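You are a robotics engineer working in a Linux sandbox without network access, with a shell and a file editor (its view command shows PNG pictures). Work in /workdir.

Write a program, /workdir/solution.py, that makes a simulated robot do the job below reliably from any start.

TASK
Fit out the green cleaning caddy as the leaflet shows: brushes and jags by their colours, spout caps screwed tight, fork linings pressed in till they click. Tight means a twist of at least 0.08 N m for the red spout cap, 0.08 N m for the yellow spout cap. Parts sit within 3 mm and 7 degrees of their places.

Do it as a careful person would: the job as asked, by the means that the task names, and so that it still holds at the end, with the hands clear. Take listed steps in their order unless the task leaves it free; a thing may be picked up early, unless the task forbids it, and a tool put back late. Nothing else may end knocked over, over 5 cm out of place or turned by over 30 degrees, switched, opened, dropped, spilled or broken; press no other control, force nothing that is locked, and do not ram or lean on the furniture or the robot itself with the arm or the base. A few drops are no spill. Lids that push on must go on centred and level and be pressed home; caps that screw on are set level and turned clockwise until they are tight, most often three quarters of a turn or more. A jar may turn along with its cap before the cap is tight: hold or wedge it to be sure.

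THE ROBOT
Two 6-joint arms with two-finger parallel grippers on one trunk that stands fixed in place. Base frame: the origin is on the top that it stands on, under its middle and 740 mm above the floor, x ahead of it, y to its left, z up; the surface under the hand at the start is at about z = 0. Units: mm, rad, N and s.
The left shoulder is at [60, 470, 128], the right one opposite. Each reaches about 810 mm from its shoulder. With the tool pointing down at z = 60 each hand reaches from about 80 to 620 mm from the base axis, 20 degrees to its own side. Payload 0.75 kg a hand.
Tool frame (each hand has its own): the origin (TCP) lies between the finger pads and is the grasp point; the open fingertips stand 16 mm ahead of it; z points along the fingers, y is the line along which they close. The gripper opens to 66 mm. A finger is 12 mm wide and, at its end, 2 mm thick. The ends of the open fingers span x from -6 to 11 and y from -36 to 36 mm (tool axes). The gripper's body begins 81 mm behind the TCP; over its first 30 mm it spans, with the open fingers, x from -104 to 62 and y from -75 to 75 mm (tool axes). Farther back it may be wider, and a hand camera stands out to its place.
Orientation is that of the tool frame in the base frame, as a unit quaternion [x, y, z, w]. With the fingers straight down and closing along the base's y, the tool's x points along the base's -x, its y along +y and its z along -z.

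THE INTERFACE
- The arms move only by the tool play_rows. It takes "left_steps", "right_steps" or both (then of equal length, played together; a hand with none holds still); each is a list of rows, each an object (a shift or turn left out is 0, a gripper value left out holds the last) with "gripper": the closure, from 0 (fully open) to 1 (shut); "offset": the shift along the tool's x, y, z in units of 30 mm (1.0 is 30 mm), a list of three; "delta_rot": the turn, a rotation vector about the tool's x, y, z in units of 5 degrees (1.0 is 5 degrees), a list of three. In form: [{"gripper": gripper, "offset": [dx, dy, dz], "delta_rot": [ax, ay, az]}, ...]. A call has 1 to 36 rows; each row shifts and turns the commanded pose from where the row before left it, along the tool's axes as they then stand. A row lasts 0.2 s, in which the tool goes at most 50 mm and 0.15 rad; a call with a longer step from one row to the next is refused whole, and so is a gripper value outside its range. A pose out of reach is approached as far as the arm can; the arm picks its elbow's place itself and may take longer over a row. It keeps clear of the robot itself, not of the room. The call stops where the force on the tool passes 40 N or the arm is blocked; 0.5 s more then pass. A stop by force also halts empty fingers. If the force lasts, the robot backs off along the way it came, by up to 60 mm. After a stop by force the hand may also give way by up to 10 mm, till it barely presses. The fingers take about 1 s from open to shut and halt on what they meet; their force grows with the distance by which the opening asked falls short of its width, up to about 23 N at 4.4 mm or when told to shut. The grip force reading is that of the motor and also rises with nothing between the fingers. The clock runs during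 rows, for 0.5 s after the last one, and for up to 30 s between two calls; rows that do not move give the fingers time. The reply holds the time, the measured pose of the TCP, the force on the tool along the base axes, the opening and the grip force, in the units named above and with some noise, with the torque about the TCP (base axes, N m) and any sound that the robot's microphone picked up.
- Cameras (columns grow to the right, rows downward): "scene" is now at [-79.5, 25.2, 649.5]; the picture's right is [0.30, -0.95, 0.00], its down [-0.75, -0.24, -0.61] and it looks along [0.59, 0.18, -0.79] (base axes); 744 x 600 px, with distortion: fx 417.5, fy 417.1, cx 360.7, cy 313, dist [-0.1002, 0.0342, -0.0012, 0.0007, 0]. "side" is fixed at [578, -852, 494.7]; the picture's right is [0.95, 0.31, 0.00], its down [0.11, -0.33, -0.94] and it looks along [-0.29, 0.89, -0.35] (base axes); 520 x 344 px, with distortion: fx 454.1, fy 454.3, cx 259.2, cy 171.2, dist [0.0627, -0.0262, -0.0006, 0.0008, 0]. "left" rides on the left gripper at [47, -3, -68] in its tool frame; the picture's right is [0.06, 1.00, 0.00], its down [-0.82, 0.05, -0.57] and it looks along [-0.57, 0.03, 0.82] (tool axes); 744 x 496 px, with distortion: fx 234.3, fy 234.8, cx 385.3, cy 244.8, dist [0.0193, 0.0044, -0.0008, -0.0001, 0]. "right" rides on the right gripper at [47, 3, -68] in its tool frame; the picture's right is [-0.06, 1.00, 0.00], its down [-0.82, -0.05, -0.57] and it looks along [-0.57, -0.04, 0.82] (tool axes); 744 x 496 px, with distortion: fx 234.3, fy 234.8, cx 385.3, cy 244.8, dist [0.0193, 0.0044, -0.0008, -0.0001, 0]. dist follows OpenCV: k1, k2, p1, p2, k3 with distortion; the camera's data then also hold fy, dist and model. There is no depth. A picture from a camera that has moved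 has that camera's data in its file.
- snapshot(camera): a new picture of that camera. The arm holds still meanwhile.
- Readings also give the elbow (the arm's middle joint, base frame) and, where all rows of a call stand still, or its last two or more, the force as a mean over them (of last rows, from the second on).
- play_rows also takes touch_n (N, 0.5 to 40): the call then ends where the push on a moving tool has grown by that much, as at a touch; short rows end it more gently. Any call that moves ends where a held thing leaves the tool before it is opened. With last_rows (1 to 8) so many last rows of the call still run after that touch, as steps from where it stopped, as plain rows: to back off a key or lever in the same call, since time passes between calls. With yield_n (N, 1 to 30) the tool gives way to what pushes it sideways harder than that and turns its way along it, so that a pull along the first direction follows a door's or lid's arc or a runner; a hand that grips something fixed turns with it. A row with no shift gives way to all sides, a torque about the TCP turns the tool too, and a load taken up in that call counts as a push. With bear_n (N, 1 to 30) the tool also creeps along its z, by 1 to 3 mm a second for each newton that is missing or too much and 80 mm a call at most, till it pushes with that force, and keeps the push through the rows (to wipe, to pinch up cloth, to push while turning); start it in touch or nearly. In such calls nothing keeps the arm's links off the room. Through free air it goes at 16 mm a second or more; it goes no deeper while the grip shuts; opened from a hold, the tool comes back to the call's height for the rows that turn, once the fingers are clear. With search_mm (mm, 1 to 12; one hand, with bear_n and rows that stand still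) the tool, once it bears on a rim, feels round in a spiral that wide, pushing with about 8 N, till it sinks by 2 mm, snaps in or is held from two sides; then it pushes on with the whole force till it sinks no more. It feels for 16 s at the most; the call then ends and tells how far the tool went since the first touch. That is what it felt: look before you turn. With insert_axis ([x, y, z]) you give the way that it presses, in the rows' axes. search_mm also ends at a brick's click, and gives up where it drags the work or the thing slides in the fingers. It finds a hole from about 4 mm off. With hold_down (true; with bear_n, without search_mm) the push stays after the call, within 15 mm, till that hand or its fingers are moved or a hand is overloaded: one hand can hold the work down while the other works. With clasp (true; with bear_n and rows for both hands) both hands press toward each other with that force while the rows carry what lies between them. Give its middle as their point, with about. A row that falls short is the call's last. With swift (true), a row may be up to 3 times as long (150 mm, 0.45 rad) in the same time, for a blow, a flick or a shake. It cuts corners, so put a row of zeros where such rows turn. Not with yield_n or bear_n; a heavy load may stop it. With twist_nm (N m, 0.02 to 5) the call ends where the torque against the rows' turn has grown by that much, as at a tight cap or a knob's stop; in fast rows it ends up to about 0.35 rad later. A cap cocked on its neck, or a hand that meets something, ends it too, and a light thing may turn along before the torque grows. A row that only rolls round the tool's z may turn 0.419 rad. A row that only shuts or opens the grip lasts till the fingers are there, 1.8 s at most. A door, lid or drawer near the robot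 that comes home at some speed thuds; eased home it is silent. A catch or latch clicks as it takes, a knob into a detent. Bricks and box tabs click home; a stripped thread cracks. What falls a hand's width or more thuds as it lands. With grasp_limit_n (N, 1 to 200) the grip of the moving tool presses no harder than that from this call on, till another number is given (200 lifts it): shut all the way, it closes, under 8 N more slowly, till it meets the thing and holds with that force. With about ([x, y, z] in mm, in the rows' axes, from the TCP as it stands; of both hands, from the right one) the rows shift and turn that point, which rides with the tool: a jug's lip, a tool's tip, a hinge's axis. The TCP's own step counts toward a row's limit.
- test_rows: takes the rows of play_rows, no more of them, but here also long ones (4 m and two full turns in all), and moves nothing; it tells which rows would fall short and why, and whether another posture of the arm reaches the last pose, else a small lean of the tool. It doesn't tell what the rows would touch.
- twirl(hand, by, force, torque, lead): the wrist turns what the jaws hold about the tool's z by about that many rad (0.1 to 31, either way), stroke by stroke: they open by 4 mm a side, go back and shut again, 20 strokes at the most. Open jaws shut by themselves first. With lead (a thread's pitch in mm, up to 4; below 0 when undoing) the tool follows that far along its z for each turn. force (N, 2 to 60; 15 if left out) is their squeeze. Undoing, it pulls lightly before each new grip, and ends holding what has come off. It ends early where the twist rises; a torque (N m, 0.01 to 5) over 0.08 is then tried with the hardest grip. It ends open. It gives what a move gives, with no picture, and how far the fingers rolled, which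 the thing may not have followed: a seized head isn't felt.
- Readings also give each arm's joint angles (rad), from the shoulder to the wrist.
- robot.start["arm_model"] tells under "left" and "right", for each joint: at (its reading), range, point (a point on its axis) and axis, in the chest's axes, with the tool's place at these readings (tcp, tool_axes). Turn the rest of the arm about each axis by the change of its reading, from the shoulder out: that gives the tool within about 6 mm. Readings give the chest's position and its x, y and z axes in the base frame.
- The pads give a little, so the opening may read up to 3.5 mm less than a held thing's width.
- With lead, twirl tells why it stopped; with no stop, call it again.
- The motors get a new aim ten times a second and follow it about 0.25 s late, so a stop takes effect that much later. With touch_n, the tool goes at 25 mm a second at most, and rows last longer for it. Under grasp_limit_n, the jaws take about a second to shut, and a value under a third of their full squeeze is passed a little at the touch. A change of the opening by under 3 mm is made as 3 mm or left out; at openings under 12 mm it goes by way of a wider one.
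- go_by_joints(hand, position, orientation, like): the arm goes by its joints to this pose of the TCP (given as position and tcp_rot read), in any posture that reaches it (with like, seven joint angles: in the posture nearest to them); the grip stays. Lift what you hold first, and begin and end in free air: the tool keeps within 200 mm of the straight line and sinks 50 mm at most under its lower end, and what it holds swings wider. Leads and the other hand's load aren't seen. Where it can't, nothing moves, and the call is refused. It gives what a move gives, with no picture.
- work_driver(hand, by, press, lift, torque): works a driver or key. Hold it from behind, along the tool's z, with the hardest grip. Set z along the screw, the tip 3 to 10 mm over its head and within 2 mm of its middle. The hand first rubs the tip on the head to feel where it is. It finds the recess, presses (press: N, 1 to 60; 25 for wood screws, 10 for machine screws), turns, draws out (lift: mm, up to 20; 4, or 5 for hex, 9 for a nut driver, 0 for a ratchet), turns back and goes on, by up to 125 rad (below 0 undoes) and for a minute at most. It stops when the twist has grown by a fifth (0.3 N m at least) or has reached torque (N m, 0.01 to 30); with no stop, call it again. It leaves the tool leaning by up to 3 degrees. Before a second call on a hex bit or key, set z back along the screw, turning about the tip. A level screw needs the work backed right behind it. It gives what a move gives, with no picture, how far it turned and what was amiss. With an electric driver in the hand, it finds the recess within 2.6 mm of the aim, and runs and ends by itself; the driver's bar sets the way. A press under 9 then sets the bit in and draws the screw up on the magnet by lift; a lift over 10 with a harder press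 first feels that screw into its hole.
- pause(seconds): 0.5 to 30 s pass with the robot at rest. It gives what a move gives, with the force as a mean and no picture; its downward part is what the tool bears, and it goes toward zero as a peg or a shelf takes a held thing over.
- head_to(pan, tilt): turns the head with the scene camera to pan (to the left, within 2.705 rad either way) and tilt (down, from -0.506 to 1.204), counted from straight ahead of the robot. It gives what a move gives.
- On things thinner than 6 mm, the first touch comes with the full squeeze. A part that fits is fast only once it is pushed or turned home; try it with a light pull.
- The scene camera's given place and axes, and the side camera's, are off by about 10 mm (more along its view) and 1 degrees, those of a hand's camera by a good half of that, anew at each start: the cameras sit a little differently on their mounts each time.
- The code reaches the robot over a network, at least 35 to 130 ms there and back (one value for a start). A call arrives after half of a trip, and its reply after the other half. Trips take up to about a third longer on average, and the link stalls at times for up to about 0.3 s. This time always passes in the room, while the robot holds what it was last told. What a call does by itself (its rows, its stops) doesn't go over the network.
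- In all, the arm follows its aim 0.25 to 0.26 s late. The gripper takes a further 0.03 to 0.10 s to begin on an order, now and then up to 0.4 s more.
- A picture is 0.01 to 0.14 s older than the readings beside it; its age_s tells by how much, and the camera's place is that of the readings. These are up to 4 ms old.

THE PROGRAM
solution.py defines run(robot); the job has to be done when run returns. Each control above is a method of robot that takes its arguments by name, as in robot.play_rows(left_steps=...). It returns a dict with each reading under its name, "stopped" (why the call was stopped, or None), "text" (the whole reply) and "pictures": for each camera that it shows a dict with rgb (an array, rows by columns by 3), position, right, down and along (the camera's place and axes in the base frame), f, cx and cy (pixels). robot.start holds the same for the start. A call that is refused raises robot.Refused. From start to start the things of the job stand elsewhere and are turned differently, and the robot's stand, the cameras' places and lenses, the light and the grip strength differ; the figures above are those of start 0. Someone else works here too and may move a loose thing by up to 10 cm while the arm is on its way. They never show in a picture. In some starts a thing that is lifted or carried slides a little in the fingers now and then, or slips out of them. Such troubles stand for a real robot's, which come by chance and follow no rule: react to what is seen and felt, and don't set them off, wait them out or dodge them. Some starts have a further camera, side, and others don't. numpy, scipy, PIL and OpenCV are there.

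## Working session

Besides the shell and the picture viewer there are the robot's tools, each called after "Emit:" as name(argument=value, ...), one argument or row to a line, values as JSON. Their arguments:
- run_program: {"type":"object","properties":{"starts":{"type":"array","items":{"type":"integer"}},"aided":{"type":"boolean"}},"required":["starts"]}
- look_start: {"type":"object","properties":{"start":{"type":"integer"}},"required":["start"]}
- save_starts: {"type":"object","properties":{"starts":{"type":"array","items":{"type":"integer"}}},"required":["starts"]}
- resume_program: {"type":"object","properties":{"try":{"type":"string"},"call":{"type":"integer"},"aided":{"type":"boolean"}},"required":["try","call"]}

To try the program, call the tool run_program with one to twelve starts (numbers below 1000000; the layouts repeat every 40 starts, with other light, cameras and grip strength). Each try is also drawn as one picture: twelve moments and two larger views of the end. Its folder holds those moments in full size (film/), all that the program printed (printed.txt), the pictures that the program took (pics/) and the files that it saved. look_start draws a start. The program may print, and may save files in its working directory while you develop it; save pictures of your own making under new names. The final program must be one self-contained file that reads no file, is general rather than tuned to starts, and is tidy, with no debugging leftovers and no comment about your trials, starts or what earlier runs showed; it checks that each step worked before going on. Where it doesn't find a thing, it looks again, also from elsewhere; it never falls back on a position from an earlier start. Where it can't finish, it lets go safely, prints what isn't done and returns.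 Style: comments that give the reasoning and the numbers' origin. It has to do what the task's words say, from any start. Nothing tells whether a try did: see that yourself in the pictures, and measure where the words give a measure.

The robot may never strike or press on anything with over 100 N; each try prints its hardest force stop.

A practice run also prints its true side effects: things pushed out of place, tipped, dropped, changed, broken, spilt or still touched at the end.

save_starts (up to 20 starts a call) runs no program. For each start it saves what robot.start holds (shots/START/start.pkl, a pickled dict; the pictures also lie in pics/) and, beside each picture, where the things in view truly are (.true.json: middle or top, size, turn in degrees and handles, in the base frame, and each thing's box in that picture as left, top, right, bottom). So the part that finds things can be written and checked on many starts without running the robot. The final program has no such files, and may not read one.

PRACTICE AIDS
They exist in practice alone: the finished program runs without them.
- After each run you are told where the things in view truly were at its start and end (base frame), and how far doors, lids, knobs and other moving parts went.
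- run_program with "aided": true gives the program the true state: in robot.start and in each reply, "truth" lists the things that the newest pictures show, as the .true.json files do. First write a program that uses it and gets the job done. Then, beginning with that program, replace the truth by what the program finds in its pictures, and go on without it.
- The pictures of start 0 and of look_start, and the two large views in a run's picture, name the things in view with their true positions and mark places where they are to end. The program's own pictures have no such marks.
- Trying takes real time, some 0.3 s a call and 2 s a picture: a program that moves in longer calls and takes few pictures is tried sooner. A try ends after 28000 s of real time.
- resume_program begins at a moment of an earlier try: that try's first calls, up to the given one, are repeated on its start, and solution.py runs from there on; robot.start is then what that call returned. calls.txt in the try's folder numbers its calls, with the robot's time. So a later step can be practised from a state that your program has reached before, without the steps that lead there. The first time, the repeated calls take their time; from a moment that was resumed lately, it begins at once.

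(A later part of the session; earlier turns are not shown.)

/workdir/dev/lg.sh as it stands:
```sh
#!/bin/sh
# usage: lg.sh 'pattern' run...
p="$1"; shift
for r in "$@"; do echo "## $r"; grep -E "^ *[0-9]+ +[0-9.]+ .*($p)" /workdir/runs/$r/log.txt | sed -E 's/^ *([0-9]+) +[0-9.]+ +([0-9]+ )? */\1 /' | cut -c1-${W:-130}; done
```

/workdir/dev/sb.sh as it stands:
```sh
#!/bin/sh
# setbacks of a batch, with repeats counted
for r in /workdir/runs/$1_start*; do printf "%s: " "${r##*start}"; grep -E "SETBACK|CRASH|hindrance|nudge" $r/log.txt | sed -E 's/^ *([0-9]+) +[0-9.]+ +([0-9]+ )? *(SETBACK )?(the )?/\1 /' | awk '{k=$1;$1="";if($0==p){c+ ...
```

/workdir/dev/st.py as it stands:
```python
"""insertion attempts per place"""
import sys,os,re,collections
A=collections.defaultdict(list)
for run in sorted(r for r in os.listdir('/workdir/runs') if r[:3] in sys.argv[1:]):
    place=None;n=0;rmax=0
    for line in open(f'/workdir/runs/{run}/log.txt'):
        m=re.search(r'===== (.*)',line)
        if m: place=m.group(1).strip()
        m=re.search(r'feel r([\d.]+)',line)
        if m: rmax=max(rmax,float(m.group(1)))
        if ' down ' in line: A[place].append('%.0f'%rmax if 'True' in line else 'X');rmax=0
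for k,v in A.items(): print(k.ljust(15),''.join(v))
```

Emit:
run_program(
  starts=[1,3,12,38,13,22,17,23,39,16],
  aided=true,
)

```text
start 1: the program ran to its end; ended at 425 s after 318 calls; force stops 0; side effects: none; picture: runs/018_start1/film.png
truly, at the start (base frame, mm): caddy fork middle [445.0, 425.0, 85.0], turned -90.0 degrees; caddy fork middle [445.0, 495.0, 85.0], turned -90.0 degrees; three colour tip block middle [271.0, 579.0, 32.0], turned 8.0 degrees; red bore brush middle [455.0, 162.0, 56.0], turned -90.0 degrees; yellow bore brush middle [455.0, 330.0, 56.0], turned -90.0 degrees; blue bore brush middle [455.0, 106.0, 56.0], turned -90.0 degrees; red patch jag middle [455.0, 50.0, 47.0], turned -90.0 degrees; yellow patch jag middle [455.0, 218.0, 47.0], turned -90.0 degrees; blue patch jag middle [455.0, 274.0, 47.0], turned -90.0 degrees; square solvent bottle middle [446.0, -69.0, 55.0], turned 20.0 degrees; square oil bottle middle [600.0, -129.0, 17.0], turned -8.0 degrees; patch tin middle [209.0, -72.0, 27.0], turned -18.0 degrees; wooden rod handle middle [410.0, -205.0, 71.0], turned -90.0 degrees; brass rod guide middle [326.0, -163.0, 27.0], turned -84.0 degrees; orange fork lining middle [488.0, 573.0, 25.0], turned 41.0 degrees; orange fork lining middle [383.0, 561.0, 25.0], turned 103.0 degrees
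truly, at the end (base frame, mm): caddy fork middle [445.0, 425.0, 85.0], turned -90.0 degrees; caddy fork middle [445.0, 495.0, 85.0], turned -90.0 degrees; three colour tip block middle [278.0, 265.0, 42.0], turned -90.0 degrees; red bore brush middle [455.0, 162.0, 56.0], turned -90.0 degrees; yellow bore brush middle [455.0, 330.0, 56.0], turned -90.0 degrees; blue bore brush middle [455.0, 106.0, 56.0], turned -90.0 degrees; red patch jag middle [455.0, 50.0, 47.0], turned -90.0 degrees; yellow patch jag middle [455.0, 218.0, 47.0], turned -90.0 degrees; blue patch jag middle [455.0, 274.0, 47.0], turned -90.0 degrees; square solvent bottle middle [446.0, -69.0, 55.0], turned 20.0 degrees; square oil bottle middle [279.0, 88.0, 58.0], turned -90.0 degrees; patch tin middle [209.0, -72.0, 27.0], turned -18.0 degrees; wooden rod handle middle [410.0, -205.0, 71.0], turned -90.0 degrees; brass rod guide middle [326.0, -163.0, 27.0], turned -84.0 degrees; orange fork lining middle [488.0, 573.0, 25.0], turned 40.0 degrees; orange fork lining middle [383.0, 561.0, 25.0], turned 104.0 degrees
The caddy is fitted out.

start 3: the program ran to its end; ended at 386 s after 326 calls; force stops 0; side effects: none; picture: runs/018_start3/film.png
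truly, at the start (base frame, mm): caddy fork middle [445.0, 475.0, 85.0], turned -90.0 degrees; caddy fork middle [445.0, 545.0, 85.0], turned -90.0 degrees; three colour tip block middle [222.0, 614.0, 32.0], turned 111.0 degrees; red bore brush middle [455.0, 212.0, 56.0], turned -90.0 degrees; yellow bore brush middle [455.0, 380.0, 56.0], turned -90.0 degrees; blue bore brush middle [455.0, 156.0, 56.0], turned -90.0 degrees; red patch jag middle [455.0, 100.0, 47.0], turned -90.0 degrees; yellow patch jag middle [455.0, 268.0, 47.0], turned -90.0 degrees; blue patch jag middle [455.0, 324.0, 47.0], turned -90.0 degrees; square solvent bottle middle [101.0, 160.0, 22.0], turned -106.0 degrees; square oil bottle middle [566.0, -51.0, 17.0], turned 64.0 degrees; patch tin middle [211.0, -109.0, 27.0], turned 84.0 degrees; wooden rod handle middle [410.0, -155.0, 71.0], turned -90.0 degrees; brass rod guide middle [500.0, -60.0, 27.0], turned 0.0 degrees; orange fork lining middle [404.0, 642.0, 25.0], turned 112.0 degrees; orange fork lining middle [334.0, 571.0, 25.0], turned -7.0 degrees
truly, at the end (base frame, mm): caddy fork middle [445.0, 475.0, 85.0], turned -90.0 degrees; caddy fork middle [445.0, 545.0, 85.0], turned -90.0 degrees; three colour tip block middle [277.0, 316.0, 42.0], turned -90.0 degrees; red bore brush middle [455.0, 212.0, 56.0], turned -90.0 degrees; yellow bore brush middle [455.0, 380.0, 56.0], turned -90.0 degrees; blue bore brush middle [455.0, 156.0, 56.0], turned -90.0 degrees; red patch jag middle [455.0, 100.0, 47.0], turned -90.0 degrees; yellow patch jag middle [455.0, 268.0, 47.0], turned -90.0 degrees; blue patch jag middle [455.0, 324.0, 47.0], turned -90.0 degrees; square solvent bottle middle [347.0, 200.0, 61.0], turned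 -90.0 degrees; square oil bottle middle [279.0, 138.0, 58.0], turned -180.0 degrees; patch tin middle [211.0, -109.0, 27.0], turned 84.0 degrees; wooden rod handle middle [410.0, -155.0, 71.0], turned -90.0 degrees; brass rod guide middle [500.0, -60.0, 27.0], turned 0.0 degrees; orange fork lining middle [404.0, 642.0, 25.0], turned 111.0 degrees; orange fork lining middle [334.0, 571.0, 25.0], turned -8.0 degrees
The caddy is fitted out.

start 12: the program ran to its end; ended at 205 s after 156 calls; force stops 0; side effects: none; picture: runs/018_start12/film.png
truly, at the start (base frame, mm): caddy fork middle [445.0, 475.0, 85.0], turned -90.0 degrees; caddy fork middle [445.0, 545.0, 85.0], turned -90.0 degrees; three colour tip block middle [312.0, 501.0, 32.0], turned 79.0 degrees; red bore brush middle [455.0, 212.0, 56.0], turned -90.0 degrees; yellow bore brush middle [455.0, 380.0, 56.0], turned -90.0 degrees; blue bore brush middle [455.0, 156.0, 56.0], turned -90.0 degrees; red patch jag middle [455.0, 100.0, 47.0], turned -90.0 degrees; yellow patch jag middle [455.0, 268.0, 47.0], turned -90.0 degrees; blue patch jag middle [455.0, 324.0, 47.0], turned -90.0 degrees; square solvent bottle middle [595.0, 30.0, 25.0], turned -9.0 degrees; square oil bottle middle [169.0, -114.0, 40.0], turned 112.0 degrees; patch tin middle [172.0, 14.0, 21.0], turned -133.0 degrees; wooden rod handle middle [410.0, -155.0, 71.0], turned -90.0 degrees; brass rod guide middle [200.0, -67.0, 27.0], turned 76.0 degrees; orange fork lining middle [489.0, 621.0, 25.0], turned 40.0 degrees; orange fork lining middle [370.0, 630.0, 34.0], turned -90.0 degrees
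truly, at the end (base frame, mm): caddy fork middle [445.0, 475.0, 85.0], turned -90.0 degrees; caddy fork middle [445.0, 545.0, 85.0], turned -90.0 degrees; three colour tip block middle [312.0, 501.0, 32.0], turned 79.0 degrees; red bore brush middle [455.0, 212.0, 56.0], turned -90.0 degrees; yellow bore brush middle [455.0, 380.0, 56.0], turned -90.0 degrees; blue bore brush middle [455.0, 156.0, 56.0], turned -90.0 degrees; red patch jag middle [455.0, 100.0, 47.0], turned -90.0 degrees; yellow patch jag middle [455.0, 268.0, 47.0], turned -90.0 degrees; blue patch jag middle [455.0, 324.0, 47.0], turned -90.0 degrees; square solvent bottle middle [348.0, 200.0, 61.0], turned 180.0 degrees; square oil bottle middle [169.0, -114.0, 40.0], turned 112.0 degrees; patch tin middle [172.0, 14.0, 21.0], turned -133.0 degrees; wooden rod handle middle [410.0, -155.0, 71.0], turned -90.0 degrees; brass rod guide middle [200.0, -67.0, 27.0], turned 76.0 degrees; orange fork lining middle [489.0, 621.0, 25.0], turned 40.0 degrees; orange fork lining middle [370.0, 630.0, 34.0], turned -90.0 degrees
The caddy is fitted out.

start 38: the program ran to its end; ended at 146 s after 94 calls; force stops 0; side effects: none; picture: runs/018_start38/film.png
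truly, at the start (base frame, mm): caddy fork middle [445.0, 525.0, 85.0], turned -90.0 degrees; caddy fork middle [445.0, 595.0, 85.0], turned -90.0 degrees; three colour tip block middle [234.0, 640.0, 32.0], turned -5.0 degrees; red bore brush middle [455.0, 262.0, 56.0], turned -90.0 degrees; yellow bore brush middle [455.0, 430.0, 56.0], turned -90.0 degrees; blue bore brush middle [455.0, 206.0, 56.0], turned -90.0 degrees; red patch jag middle [455.0, 150.0, 47.0], turned -90.0 degrees; yellow patch jag middle [455.0, 318.0, 47.0], turned -90.0 degrees; blue patch jag middle [455.0, 374.0, 47.0], turned -90.0 degrees; square solvent bottle middle [586.0, 77.0, 25.0], turned -90.0 degrees; square oil bottle middle [470.0, -61.0, 52.0], turned -112.0 degrees; patch tin middle [232.0, -42.0, 27.0], turned -63.0 degrees; wooden rod handle middle [410.0, -105.0, 71.0], turned -90.0 degrees; brass rod guide middle [166.0, 91.0, 9.0], turned 82.0 degrees; orange fork lining middle [359.0, 656.0, 25.0], turned -17.0 degrees; red spout cap middle [417.0, 73.0, 26.0], turned 175.0 degrees
truly, at the end (base frame, mm): caddy fork middle [445.0, 525.0, 85.0], turned -90.0 degrees; caddy fork middle [445.0, 595.0, 85.0], turned -90.0 degrees; three colour tip block middle [234.0, 640.0, 32.0], turned -5.0 degrees; red bore brush middle [455.0, 262.0, 56.0], turned -90.0 degrees; yellow bore brush middle [455.0, 430.0, 56.0], turned -90.0 degrees; blue bore brush middle [455.0, 206.0, 56.0], turned -90.0 degrees; red patch jag middle [455.0, 150.0, 47.0], turned -90.0 degrees; yellow patch jag middle [455.0, 318.0, 47.0], turned -90.0 degrees; blue patch jag middle [455.0, 374.0, 47.0], turned -90.0 degrees; square solvent bottle middle [586.0, 77.0, 25.0], turned -90.0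 degrees; square oil bottle middle [470.0, -61.0, 52.0], turned -112.0 degrees; patch tin middle [232.0, -42.0, 27.0], turned -63.0 degrees; wooden rod handle middle [410.0, -105.0, 71.0], turned -90.0 degrees; brass rod guide middle [166.0, 91.0, 9.0], turned 82.0 degrees; orange fork lining middle [359.0, 656.0, 25.0], turned -17.0 degrees; red spout cap middle [417.0, 73.0, 26.0], turned 175.0 degrees
Giving up on the solvent bottle: the solvent bottle can't be gripped where it lies.
Giving up on the solvent bottle: the solvent bottle can't be gripped where it lies.
Not done: solvent bottle

start 13: the program ran to its end; ended at 478 s after 369 calls; force stops 0; side effects: none; picture: runs/018_start13/film.png
truly, at the start (base frame, mm): caddy fork middle [445.0, 375.0, 85.0], turned -90.0 degrees; caddy fork middle [445.0, 445.0, 85.0], turned -90.0 degrees; three colour tip block middle [334.0, 430.0, 32.0], turned -110.0 degrees; red bore brush middle [455.0, 112.0, 56.0], turned -90.0 degrees; yellow bore brush middle [455.0, 280.0, 56.0], turned -90.0 degrees; blue bore brush middle [455.0, 56.0, 56.0], turned -90.0 degrees; red patch jag middle [455.0, 0.0, 47.0], turned -90.0 degrees; yellow patch jag middle [455.0, 168.0, 47.0], turned -90.0 degrees; blue patch jag middle [455.0, 224.0, 47.0], turned -90.0 degrees; square solvent bottle middle [583.0, -215.0, 22.0], turned 151.0 degrees; square oil bottle middle [201.0, -127.0, 52.0], turned 146.0 degrees; patch tin middle [168.0, 175.0, 15.0], turned -145.0 degrees; wooden rod handle middle [410.0, -255.0, 71.0], turned -90.0 degrees; brass rod guide middle [466.0, -262.0, 27.0], turned -99.0 degrees; orange fork lining middle [489.0, 542.0, 25.0], turned -29.0 degrees; orange fork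 lining middle [429.0, 515.0, 25.0], turned -18.0 degrees
truly, at the end (base frame, mm): caddy fork middle [310.0, 302.0, 90.0], turned -90.0 degrees; caddy fork middle [310.0, -21.0, 90.0], turned 90.0 degrees; three colour tip block middle [334.0, 430.0, 32.0], turned -110.0 degrees; red bore brush middle [455.0, 112.0, 56.0], turned -90.0 degrees; yellow bore brush middle [455.0, 280.0, 56.0], turned -90.0 degrees; blue bore brush middle [455.0, 56.0, 56.0], turned -90.0 degrees; red patch jag middle [455.0, 0.0, 47.0], turned -90.0 degrees; yellow patch jag middle [455.0, 168.0, 47.0], turned -90.0 degrees; blue patch jag middle [455.0, 224.0, 47.0], turned -90.0 degrees; square solvent bottle middle [348.0, 100.0, 61.0], turned -90.0 degrees; square oil bottle middle [201.0, -127.0, 52.0], turned 146.0 degrees; patch tin middle [168.0, 175.0, 15.0], turned -145.0 degrees; wooden rod handle middle [410.0, -255.0, 71.0], turned -90.0 degrees; brass rod guide middle [466.0, -262.0, 27.0], turned -99.0 degrees; orange fork lining middle [489.0, 542.0, 25.0], turned -32.0 degrees; orange fork lining middle [251.0, 521.0, 25.0], turned -139.0 degrees
Giving up on the left lining: the arm can't go that way.
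Giving up on the right lining: the arm can't go that way.
Giving up on the left lining: the arm can't go that way.
Giving up on the right lining: the arm can't go that way.
Not done: left lining, right lining

start 22: the program ran to its end; ended at 416 s after 329 calls; force stops 0; side effects: none; picture: runs/018_start22/film.png
truly, at the start (base frame, mm): caddy fork middle [445.0, 375.0, 85.0], turned -90.0 degrees; caddy fork middle [445.0, 445.0, 85.0], turned -90.0 degrees; three colour tip block middle [319.0, 420.0, 32.0], turned -43.0 degrees; red bore brush middle [455.0, 112.0, 56.0], turned -90.0 degrees; yellow bore brush middle [455.0, 280.0, 56.0], turned -90.0 degrees; blue bore brush middle [455.0, 56.0, 56.0], turned -90.0 degrees; red patch jag middle [455.0, 0.0, 47.0], turned -90.0 degrees; yellow patch jag middle [455.0, 168.0, 47.0], turned -90.0 degrees; blue patch jag middle [455.0, 224.0, 47.0], turned -90.0 degrees; square solvent bottle middle [209.0, -109.0, 55.0], turned 97.0 degrees; square oil bottle middle [533.0, -125.0, 40.0], turned -90.0 degrees; patch tin middle [183.0, 3.0, 23.0], turned -14.0 degrees; wooden rod handle middle [410.0, -255.0, 71.0], turned -90.0 degrees; brass rod guide middle [302.0, -121.0, 27.0], turned 119.0 degrees; orange fork lining middle [493.0, 548.0, 25.0], turned -14.0 degrees; orange fork lining middle [413.0, 548.0, 25.0], turned -118.0 degrees
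truly, at the end (base frame, mm): caddy fork middle [311.0, 302.0, 90.0], turned -90.0 degrees; caddy fork middle [311.0, -22.0, 90.0], turned 90.0 degrees; three colour tip block middle [319.0, 420.0, 32.0], turned -43.0 degrees; red bore brush middle [455.0, 112.0, 56.0], turned -90.0 degrees; yellow bore brush middle [455.0, 280.0, 56.0], turned -90.0 degrees; blue bore brush middle [455.0, 56.0, 56.0], turned -90.0 degrees; red patch jag middle [455.0, 0.0, 47.0], turned -90.0 degrees; yellow patch jag middle [455.0, 168.0, 47.0], turned -90.0 degrees; blue patch jag middle [455.0, 224.0, 47.0], turned -90.0 degrees; square solvent bottle middle [209.0, -109.0, 55.0], turned 97.0 degrees; square oil bottle middle [533.0, -125.0, 40.0], turned -90.0 degrees; patch tin middle [182.0, 3.0, 23.0], turned -14.0 degrees; wooden rod handle middle [410.0, -255.0, 71.0], turned -90.0 degrees; brass rod guide middle [302.0, -121.0, 27.0], turned 119.0 degrees; orange fork lining middle [311.0, -22.0, 142.0], turned 90.0 degrees; orange fork lining middle [311.0, 302.0, 142.0], turned -90.0 degrees
The caddy is fitted out.

start 17: the program ran to its end; ended at 501 s after 427 calls; force stops 0; side effects: none; picture: runs/018_start17/film.png
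truly, at the start (base frame, mm): caddy fork middle [445.0, 425.0, 85.0], turned -90.0 degrees; caddy fork middle [445.0, 495.0, 85.0], turned -90.0 degrees; three colour tip block middle [328.0, 466.0, 32.0], turned 102.0 degrees; red bore brush middle [455.0, 162.0, 56.0], turned -90.0 degrees; yellow bore brush middle [455.0, 330.0, 56.0], turned -90.0 degrees; blue bore brush middle [455.0, 106.0, 56.0], turned -90.0 degrees; red patch jag middle [455.0, 50.0, 47.0], turned -90.0 degrees; yellow patch jag middle [455.0, 218.0, 47.0], turned -90.0 degrees; blue patch jag middle [455.0, 274.0, 47.0], turned -90.0 degrees; square solvent bottle middle [579.0, -226.0, 22.0], turned -7.0 degrees; square oil bottle middle [211.0, -109.0, 52.0], turned -170.0 degrees; patch tin middle [544.0, -69.0, 15.0], turned -26.0 degrees; wooden rod handle middle [410.0, -205.0, 71.0], turned -90.0 degrees; brass rod guide middle [225.0, -182.0, 27.0], turned -67.0 degrees; orange fork lining middle [512.0, 600.0, 23.0], turned 0.0 degrees; orange fork lining middle [372.0, 560.0, 25.0], turned 67.0 degrees
truly, at the end (base frame, mm): caddy fork middle [311.0, 352.0, 90.0], turned -90.0 degrees; caddy fork middle [311.0, 28.0, 90.0], turned 90.0 degrees; three colour tip block middle [328.0, 466.0, 32.0], turned 102.0 degrees; red bore brush middle [455.0, 162.0, 56.0], turned -90.0 degrees; yellow bore brush middle [455.0, 330.0, 56.0], turned -90.0 degrees; blue bore brush middle [455.0, 106.0, 56.0], turned -90.0 degrees; red patch jag middle [455.0, 50.0, 47.0], turned -90.0 degrees; yellow patch jag middle [455.0, 218.0, 47.0], turned -90.0 degrees; blue patch jag middle [455.0, 274.0, 47.0], turned -90.0 degrees; square solvent bottle middle [348.0, 150.0, 61.0], turned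 91.0 degrees; square oil bottle middle [211.0, -109.0, 52.0], turned -170.0 degrees; patch tin middle [544.0, -69.0, 15.0], turned -26.0 degrees; wooden rod handle middle [410.0, -205.0, 71.0], turned -90.0 degrees; brass rod guide middle [225.0, -182.0, 27.0], turned -67.0 degrees; orange fork lining middle [311.0, 28.0, 142.0], turned -90.0 degrees; orange fork lining middle [311.0, 352.0, 142.0], turned 90.0 degrees
The caddy is fitted out.

start 23: the program ran to its end; ended at 439 s after 276 calls; force stops 0; side effects: none; picture: runs/018_start23/film.png
truly, at the start (base frame, mm): caddy fork middle [445.0, 425.0, 85.0], turned -90.0 degrees; caddy fork middle [445.0, 495.0, 85.0], turned -90.0 degrees; three colour tip block middle [217.0, 537.0, 32.0], turned 147.0 degrees; red bore brush middle [455.0, 162.0, 56.0], turned -90.0 degrees; yellow bore brush middle [455.0, 330.0, 56.0], turned -90.0 degrees; blue bore brush middle [455.0, 106.0, 56.0], turned -90.0 degrees; red patch jag middle [455.0, 50.0, 47.0], turned -90.0 degrees; yellow patch jag middle [455.0, 218.0, 47.0], turned -90.0 degrees; blue patch jag middle [455.0, 274.0, 47.0], turned -90.0 degrees; square solvent bottle middle [457.0, -93.0, 55.0], turned -102.0 degrees; square oil bottle middle [114.0, -4.0, 17.0], turned 77.0 degrees; patch tin middle [166.0, -143.0, 15.0], turned 177.0 degrees; wooden rod handle middle [410.0, -205.0, 71.0], turned -90.0 degrees; brass rod guide middle [516.0, -155.0, 15.0], turned 77.0 degrees; orange fork lining middle [455.0, 580.0, 34.0], turned -90.0 degrees; orange fork lining middle [354.0, 536.0, 25.0], turned -118.0 degrees
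truly, at the end (base frame, mm): caddy fork middle [445.0, 425.0, 85.0], turned -90.0 degrees; caddy fork middle [445.0, 495.0, 85.0], turned -90.0 degrees; three colour tip block middle [217.0, 537.0, 32.0], turned 147.0 degrees; red bore brush middle [455.0, 162.0, 56.0], turned -90.0 degrees; yellow bore brush middle [455.0, 330.0, 56.0], turned -90.0 degrees; blue bore brush middle [455.0, 106.0, 56.0], turned -90.0 degrees; red patch jag middle [455.0, 50.0, 47.0], turned -90.0 degrees; yellow patch jag middle [455.0, 218.0, 47.0], turned -90.0 degrees; blue patch jag middle [455.0, 274.0, 47.0], turned -90.0 degrees; square solvent bottle middle [457.0, -93.0, 55.0], turned -102.0 degrees; square oil bottle middle [280.0, 89.0, 58.0], turned -179.0 degrees; patch tin middle [166.0, -143.0, 15.0], turned 177.0 degrees; wooden rod handle middle [410.0, -205.0, 71.0], turned -90.0 degrees; brass rod guide middle [516.0, -155.0, 15.0], turned 77.0 degrees; orange fork lining middle [455.0, 580.0, 34.0], turned -90.0 degrees; orange fork lining middle [354.0, 536.0, 25.0], turned -118.0 degrees
The caddy is fitted out.

start 39: the program ran to its end; ended at 402 s after 250 calls; force stops 0; side effects: none; picture: runs/018_start39/film.png
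truly, at the start (base frame, mm): caddy fork middle [445.0, 525.0, 85.0], turned -90.0 degrees; caddy fork middle [445.0, 595.0, 85.0], turned -90.0 degrees; three colour tip block middle [175.0, 631.0, 29.0], turned -56.0 degrees; red bore brush middle [455.0, 262.0, 56.0], turned -90.0 degrees; yellow bore brush middle [455.0, 430.0, 56.0], turned -90.0 degrees; blue bore brush middle [455.0, 206.0, 56.0], turned -90.0 degrees; red patch jag middle [455.0, 150.0, 47.0], turned -90.0 degrees; yellow patch jag middle [455.0, 318.0, 47.0], turned -90.0 degrees; blue patch jag middle [455.0, 374.0, 47.0], turned -90.0 degrees; square solvent bottle middle [128.0, -17.0, 22.0], turned 179.0 degrees; square oil bottle middle [479.0, -68.0, 52.0], turned -87.0 degrees; patch tin middle [255.0, -40.0, 27.0], turned -108.0 degrees; wooden rod handle middle [410.0, -105.0, 71.0], turned -90.0 degrees; brass rod guide middle [444.0, 21.0, 27.0], turned 49.0 degrees; orange fork lining middle [476.0, 709.0, 25.0], turned 81.0 degrees; orange fork lining middle [345.0, 694.0, 25.0], turned 46.0 degrees
truly, at the end (base frame, mm): caddy fork middle [445.0, 525.0, 85.0], turned -90.0 degrees; caddy fork middle [445.0, 595.0, 85.0], turned -90.0 degrees; three colour tip block middle [175.0, 631.0, 29.0], turned -56.0 degrees; red bore brush middle [455.0, 262.0, 56.0], turned -90.0 degrees; yellow bore brush middle [455.0, 430.0, 56.0], turned -90.0 degrees; blue bore brush middle [455.0, 206.0, 56.0], turned -90.0 degrees; red patch jag middle [455.0, 150.0, 47.0], turned -90.0 degrees; yellow patch jag middle [455.0, 318.0, 47.0], turned -90.0 degrees; blue patch jag middle [455.0, 374.0, 47.0], turned -90.0 degrees; square solvent bottle middle [348.0, 250.0, 61.0], turned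 180.0 degrees; square oil bottle middle [479.0, -68.0, 52.0], turned -87.0 degrees; patch tin middle [255.0, -40.0, 27.0], turned -108.0 degrees; wooden rod handle middle [410.0, -105.0, 71.0], turned -90.0 degrees; brass rod guide middle [444.0, 21.0, 27.0], turned 49.0 degrees; orange fork lining middle [476.0, 709.0, 25.0], turned 82.0 degrees; orange fork lining middle [345.0, 694.0, 25.0], turned 46.0 degrees
The caddy is fitted out.

start 16: the program ran to its end; ended at 404 s after 321 calls; force stops 0; side effects: none; picture: runs/018_start16/film.png
truly, at the start (base frame, mm): caddy fork middle [445.0, 425.0, 85.0], turned -90.0 degrees; caddy fork middle [445.0, 495.0, 85.0], turned -90.0 degrees; three colour tip block middle [277.0, 468.0, 32.0], turned 77.0 degrees; red bore brush middle [455.0, 162.0, 56.0], turned -90.0 degrees; yellow bore brush middle [455.0, 330.0, 56.0], turned -90.0 degrees; blue bore brush middle [455.0, 106.0, 56.0], turned -90.0 degrees; red patch jag middle [455.0, 50.0, 47.0], turned -90.0 degrees; yellow patch jag middle [455.0, 218.0, 47.0], turned -90.0 degrees; blue patch jag middle [455.0, 274.0, 47.0], turned -90.0 degrees; square solvent bottle middle [594.0, -204.0, 22.0], turned 148.0 degrees; square oil bottle middle [248.0, -211.0, 52.0], turned -14.0 degrees; patch tin middle [183.0, -119.0, 23.0], turned -43.0 degrees; wooden rod handle middle [410.0, -205.0, 71.0], turned -90.0 degrees; brass rod guide middle [539.0, -63.0, 8.0], turned 113.0 degrees; orange fork lining middle [473.0, 558.0, 25.0], turned 108.0 degrees; orange fork lining middle [351.0, 554.0, 25.0], turned 61.0 degrees
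truly, at the end (base frame, mm): caddy fork middle [445.0, 425.0, 85.0], turned -90.0 degrees; caddy fork middle [445.0, 495.0, 85.0], turned -90.0 degrees; three colour tip block middle [277.0, 468.0, 32.0], turned 77.0 degrees; red bore brush middle [455.0, 162.0, 56.0], turned -90.0 degrees; yellow bore brush middle [455.0, 330.0, 56.0], turned -90.0 degrees; blue bore brush middle [455.0, 106.0, 56.0], turned -90.0 degrees; red patch jag middle [455.0, 50.0, 47.0], turned -90.0 degrees; yellow patch jag middle [455.0, 218.0, 47.0], turned -90.0 degrees; blue patch jag middle [455.0, 274.0, 47.0], turned -90.0 degrees; square solvent bottle middle [348.0, 151.0, 61.0], turned -180.0 degrees; square oil bottle middle [248.0, -211.0, 52.0], turned -13.0 degrees; patch tin middle [183.0, -119.0, 23.0], turned -43.0 degrees; wooden rod handle middle [410.0, -205.0, 71.0], turned -90.0 degrees; brass rod guide middle [352.0, 235.0, 57.0], turned -113.0 degrees; orange fork lining middle [473.0, 558.0, 25.0], turned 108.0 degrees; orange fork lining middle [351.0, 554.0, 25.0], turned 61.0 degrees
The caddy is fitted out.
```

```bash
cd /workdir/dev; W=500 ./sb.sh 018; python3 st.py 018; for s in 1 13 17 22; do W=150 ./lg.sh "pick.*skew[1-9]|pick.*21.6|shut|grip " 018_start$s | awk '/pick/{p=$0;f=1;next} f&&/shut/{print p; print; getline; print; f=0}'; done;  W=330 ./lg.sh "SHORT" 018_start13 | head -3
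```

```text
1: 
12: 
13: 262 arm can't go that way x40
16: 116 fingers did not close on the brass guide as they should; 159 brass guide slipped out of the fingers; 209 solvent bottle is no longer where it was
17: 
22: 
23: 
3: 218 oil bottle has moved
38: 74 solvent bottle can't be gripped where it lies x20
39: 
tip block       11
oil bottle      111
solvent bottle  111111
left fork       111
right fork      211
brass guide     2
left lining     15
right lining    11
yellow cap      5
red cap         5
77 pick tip block left 13.1 (267.8,580.5,51.9 t31.7 a27 y13.6) (0, 0, 32) 66.0 skew10
86 shut 58.1 of 56.0 [4.9 -0.8 0.9 | -0.4 -8.8 5.0]
91 grip 0.65 0.69 [-0.3 0.7 -0.4 | 8.6 -0.1 -0.4] [-0.2 0.5 -0.7 | 9.4 -0.0 -0.4]
235 pick fork lining left 16.5 (430.8,514.7,35.1 t7.1 a99 y-2.0) (0, 0, 21) 66.0 skew10
243 shut 50.0 of 50.2 [3.2 1.0 -0.4 | 0.8 -7.1 7.1]
250 grip 0.68 0.85 [0.0 0.1 2.1 | 1.4 0.7 -6.4] [-1.3 0.1 3.2 | 6.1 1.1 -7.0]
247 pick fork lining left 12.2 (498.1,541.5,28.9 t46.1 a140 y-31.9) (0, 0, 21) 66.0 skew10
256 shut 49.4 of 50.2 [2.7 1.2 0.2 | -0.2 -7.3 7.4]
263 grip 0.74 0.89 [-0.4 -0.4 2.2 | 4.1 -3.2 -0.4] [-1.1 0.0 3.7 | 9.6 -1.8 0.8]
## 018_start13
262 SHORT left hand would fall short: row 13 (row 13: the arm would meet the robot's body; short by 9.0 mm and 0.0 rad; no clear posture reaches the last pose from here; it does with the tool turned by [-0.244, 0.07, 0.017] rad about the base axes)
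264 SHORT left hand would fall short: row 14 (row 14: the arm would meet the robot's body; short by 9.0 mm and 0.0 rad; no clear posture reaches the last pose from here; it does with the tool turned by [-0.244, 0.07, 0.017] rad about the base axes)
```

```bash
cd /workdir; ls; wc -l src/*.py; cat dev/only.json; ls runs | tail -12
```

```text
dev
pics
runs
shots
solution.py
src
start0
   306 src/10_geometry.py
    83 src/20_kinematics.py
   284 src/30_pictures.py
    42 src/40_hand.py
   107 src/45_models.py
   143 src/47_kinds.py
   229 src/50_arms.py
   105 src/55_survey.py
   290 src/60_world.py
   293 src/70_planning.py
   137 src/80_bench.py
   357 src/90_job.py
  2376 total
{"1":["block","oil"],"3":["block","bottle"],"12":["solvent"],"38":["solvent"],"13":["solvent","fork","lining"],"22":["fork","lining"],"17":["solvent","fork","lining"],"23":["oil","yellow cap"],"39":["solvent","red cap"],"16":["guide","solvent"]}
017_start8
017_start9
018_start1
018_start12
018_start13
018_start16
018_start17
018_start22
018_start23
018_start3
018_start38
018_start39
```

```bash
cd /workdir; cat src/50_arms.py
```

```text
# ======================================================================================
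# One arm: its readings, its moves and its camera
# ======================================================================================


STANDOFF = 45.0  # the fingers come at a part, and leave it, along their own axis from this far


def pose_of(position, quaternion):
    T = shift(*position)
    T[:3, :3] = Rotation.from_quat(quaternion).as_matrix()
    return T


def eased(count):
    """Fractions of a move, row by row, that start and end gently."""
    speeds = np.minimum(np.minimum(np.arange(count), np.arange(count)[::-1]) + 1.0, 3)
    return np.cumsum(speeds) / speeds.sum()


class Arm:
    """Poses and joint angles handed to an Arm are true ones: it allows for the errors of its readings."""

    ROW_MM, ROW_RAD = 44.0, 0.13  # within a row's limits, with room for the lead
    MOST_ROWS = 36

    def __init__(self, robot, hand):
        self.robot, self.hand = robot, hand
        self.set_errors(np.zeros(14))
        self.bias = np.zeros(6)  # the lead that this arm has turned out to need beyond lead()
        self.held, self.pinch = None, None  # the part in the fingers, and how they have it
        self.grip = self.taken = None  # its pose in the tool's frame: as last seen, and as it was taken or last slid
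        self.strained = False  # the part has been pushed since it was taken
        self.adrift = True  # the motors' aim is not known exactly
        self.sounds = ""  # what the microphone has picked up during this arm's calls
        self.barred = []  # joint angles that the robot has refused, or that no way led to
        self.trail = []  # the stops of its last route
        self.read(robot.start)
        self.aim = forward(hand, self.q)
        self.told_mount = inv(self.aim) @ View(robot.start["pictures"][hand]).camera
        self.mount, self.mounted = self.told_mount, False

    def read(self, reply):
        """Takes the readings; the pose's digits sharpen the joint angles, which come in mrad."""
        self.reply = reply
        q = np.delete(reply[self.hand + "_joint angles"], 2) * JOINT_SIGNS[self.hand]
        told = pose_of(reply[self.hand + "_position"], reply[self.hand + "_tcp_rot"])
        weight = 0.0003 / np.array([0.08] * 3 + [0.0006] * 3)
        J = jacobian(self.hand, q) * weight[:, None]
        self.q = q + np.linalg.solve(J.T @ J + np.eye(6), J.T @ (difference(told, forward(self.hand, q)) * weight))
        self.width = reply[self.hand + "_grip_width"]
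        self.force = np.array(reply[self.hand + "_contact_force"])

    def set_errors(self, errors):
        """The joints' zero errors, the shift and tilt of the arm's foot, and the shift of its hand."""
        foot = shift(*SHOULDER[self.hand])
        self.offset, self.base, self.tip = errors[:6], foot @ step(np.r_[errors[6:11], 0]) @ inv(foot), shift(*errors[11:])
        self.trim = np.eye(4)  # what is left of the errors in the posture of the latest picture

    def forward(self, joints):
        return self.base @ forward(self.hand, joints) @ self.tip @ self.trim

    def inverse(self, tool):
        return inverse(self.hand, inv(self.base) @ tool @ inv(self.tip @ self.trim))

    @property
    def joints(self):
        return self.q + self.offset

    @property
    def tool(self):
        return self.forward(self.joints)

    def camera(self, q):
        return self.forward(q + self.offset) @ self.mount

    def call(self, control, **arguments):
        reply = getattr(self.robot, control)(**arguments)
        self.read(reply)
        self.sounds += reply.get("heard") or ""
        if reply["stopped"] or "out of reach" in reply["text"]:
            self.aim, self.adrift = forward(self.hand, self.q), True  # a stop leaves the arm aiming about where it is
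        return reply

    def rows(self, rows, **options):
        return self.call("play_rows", **{self.hand + "_steps": rows}, **options)

    def play(self, aims, still=0, **options):
        """Takes the motors' aim through these poses; returns the last reply."""
        rows, passed, start = [], [], self.aim
        for aim in aims:
            v = unstep(inv(self.aim) @ aim)
            count = int(max(np.linalg.norm(v[:3]) / 49, np.linalg.norm(v[3:]) / 0.148)) + 1
            for k in range(count):
                row = unstep(inv(step(v * k / count)) @ step(v * (k + 1) / count))
                rows.append({"offset": (row[:3] / 30).tolist(), "delta_rot": (row[3:] / (5 * DEG)).tolist()})
            passed += [aim] * count
            self.aim = aim
        passed += [self.aim] * still
        rows += [{} for _ in range(still)]
        for first in range(0, len(rows), self.MOST_ROWS):
            batch = rows[first:first + self.MOST_ROWS]
            # A row that falls short would put all later rows off course, so longer moves are tested first.
            verdict = self.robot.test_rows(**{self.hand + "_steps": batch})["text"] if len(batch) > 4 else ""
            if "fall short" in verdict:
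                note("SHORT", verdict)  # DEV
                self.barred.append(inverse(self.hand, passed[first + int(re.search(r"row (\d+)", verdict).group(1)) - 1]) + self.offset)
                self.aim, self.adrift = passed[first - 1] if first else start, True
                raise Setback("the arm can't go that way")
            reply = self.rows(batch, **options)
            if reply["stopped"]:
                break
        return reply

    def follow(self, path, learn=0.4, **options):
        """Moves through true joint angles, one set a row, and takes a share of its miss into the bias."""
        aims, last, heading = [], self.joints, np.zeros(6)
        for q in path:
            heading = np.clip(heading + (q - last) / 0.002, -1, 1)
            aims.append(forward(self.hand, q - self.offset + lead(q, heading) + self.bias))
            last = q
        reply = self.play(aims, **options)
        if not reply["stopped"]:
            self.bias = np.clip(self.bias + learn * np.clip(last - self.joints, -0.012, 0.012), -0.03, 0.03)
        return reply

    def paced(self, path, row_mm):
        """Joint angles row by row along a finely given path."""
        tools = forward(self.hand, path)
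        turned = np.einsum("nij,nij->n", tools[1:, :3, :3], tools[:-1, :3, :3])
        cost = np.maximum(np.linalg.norm(np.diff(tools[:, :3, 3], axis=0), axis=1) / row_mm,
                          np.arccos(np.clip((turned - 1) / 2, -1, 1)) / (self.ROW_RAD * min(1, row_mm / 15)))
        run = np.r_[0, np.cumsum(cost + 1e-9)]
        count = int(np.ceil(run[-1] + min(2, run[-1])))
        return np.array([np.interp(eased(count) * run[-1], run, joint) for joint in path.T]).T

    def line(self, target, row_mm=20.0, **options):
        """Moves the tool straight to a pose."""
        if self.adrift:
            self.anchor()
        here = self.tool
        way = difference(target, here)
        path = self.inverse(np.array([nudged(here, way * s) for s in np.linspace(0, 1, 25)]))
        if np.isnan(path).any():
            raise Setback("a pose is out of reach")
        return self.follow(self.paced(path, row_mm), **options)

    def travel(self, stops):
        """Moves through sets of joint angles, easing off at each."""
        self.trail = stops
        legs = [self.paced(np.linspace(a, b, 30), self.ROW_MM) for a, b in zip(stops, stops[1:])]
        return self.follow(np.vstack(legs))

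    def settle(self, target, within=1.0, point=(0, 0, 0), tries=4):
        """Repeats a short move until a point of the tool has come that close to where it belongs."""
        for _ in range(tries):
            if np.linalg.norm(apply(self.tool, point) - apply(target, point)) < within:
                return
            self.follow([self.inverse(target)], still=1)

    def approach(self, target, touch_n):
        """Moves straight to a pose among other things, gently, with a pause to correct the aim."""
        way = difference(target, self.tool)
        reply = self.line(nudged(target, -way * 8 / max(8, np.linalg.norm(way[:3]))), 5, touch_n=touch_n)
        return reply if reply["stopped"] else self.line(target, 3, touch_n=touch_n)

    def withdraw(self, start):
        """Backs off along the fingers from about this pose, as far as the joints allow."""
        tools = np.array([start @ shift(0, 0, -back) for back in np.linspace(STANDOFF, 0, 6)])
        self.line(tools[in_range(self.hand, self.inverse(tools), 0.02).argmax()], 10)

    def wipe(self, tools):
        """Moves through poses, one a row, whatever stands in the way: the soft joints give about 1 mm for each newton."""
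        path = self.inverse(np.array(tools))
        if np.isnan(path).any():
            raise Setback("a pose is out of reach")
        self.follow(path, learn=0)

    def yielding(self, point):
        """How a point of the tool gives way for each mm that a push from below lifts it."""
        levers = np.array([apply(self.forward(self.joints + change), point) for change in np.eye(6) / 1000]) - apply(self.tool, point)
        way = levers.T @ (levers[:, 2] / JOINT_STIFFNESS)
        return way / way[2]

    def press(self, force, **options):
        """Bears straight down, whichever way the tool leans."""
        reply = self.rows([{}] * 6, bear_n=force, insert_axis=(-self.tool[2, :3]).tolist(), **options)
        self.adrift = True
        return reply

    def anchor(self):
        """Has the arm stay where it is, pushing on nothing. Rows only add to the aim, so it drifts after stops."""
        self.aim, self.adrift = forward(self.hand, self.q + lead(self.q, 0) + self.bias), False
        self.call("go_by_joints", hand=self.hand, position=self.aim[:3, 3].tolist(),
                  orientation=Rotation.from_matrix(self.aim[:3, :3]).as_quat().tolist(),
                  like=np.insert(self.q * JOINT_SIGNS[self.hand], 2, 0).tolist())

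    def open_to(self, width, **options):
        return self.rows([{"gripper": float(np.clip(1 - width / FULL_OPENING, 0, 1))}], **options)

    def look(self):
        """A picture from the hand's camera, placed where that camera truly is."""
        view = View(self.robot.snapshot(camera=self.hand)["pictures"][self.hand])
        q = inverse(self.hand, view.camera @ inv(self.told_mount))
        if np.abs(q - self.q).max() < 0.05:
            self.q = q  # the picture's pose is newer and finer than the last readings
        self.trim = np.eye(4)
        view.arm, view.q, view.camera = self, self.q, self.camera(self.q)
        view.blockers = [(fingers(round(self.width)), inv(self.mount))]
        return view

    def calibrate_mount(self, view):
        """Finds how the camera sits on the hand from the outline of the open fingers."""
        solid = finger_lines(FULL_OPENING)
        view.camera, view.blockers = self.told_mount, []
        outline = Outline(view, solid, np.eye(4), limit=80)
        brightness = np.log(cv2.GaussianBlur(view.rgb.astype(np.float32).mean(2), (0, 0), 1.5) + 10)
        points, best = apply(inv(view.camera), outline.points), np.zeros(3)
        for pitch, count in (((2, 2, 3), 8), ((0.7, 0.7, 1), 3)):
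            grid = best + np.array(list(itertools.product(range(-count, count + 1), repeat=3))) * pitch
            uv = view.pixels(points - grid[:, None])
            inner, outer = (view.sample(uv + side * outline.across, brightness) for side in (4, -4))
            best = grid[np.clip(inner - outer, -0.7, 0.7).mean(1).argmin()]  # dark inside, light outside
        view.camera = camera = view.camera @ shift(*best)
        fit = Fit([view], solid, lambda x: camera @ step(x) @ inv(camera), [3] * 3 + [0.01] * 3, reaches=(8, 6, 4, 3))
        note("mount", "%.2f" % fit.support, unstep(inv(self.told_mount) @ inv(fit.pose) @ camera))  # DEV
        if fit.support > 0.55:
            self.mount, self.mounted = inv(fit.pose) @ camera, True
        view.camera, view.blockers = self.tool @ self.mount, [(fingers(round(self.width)), inv(self.mount))]
```

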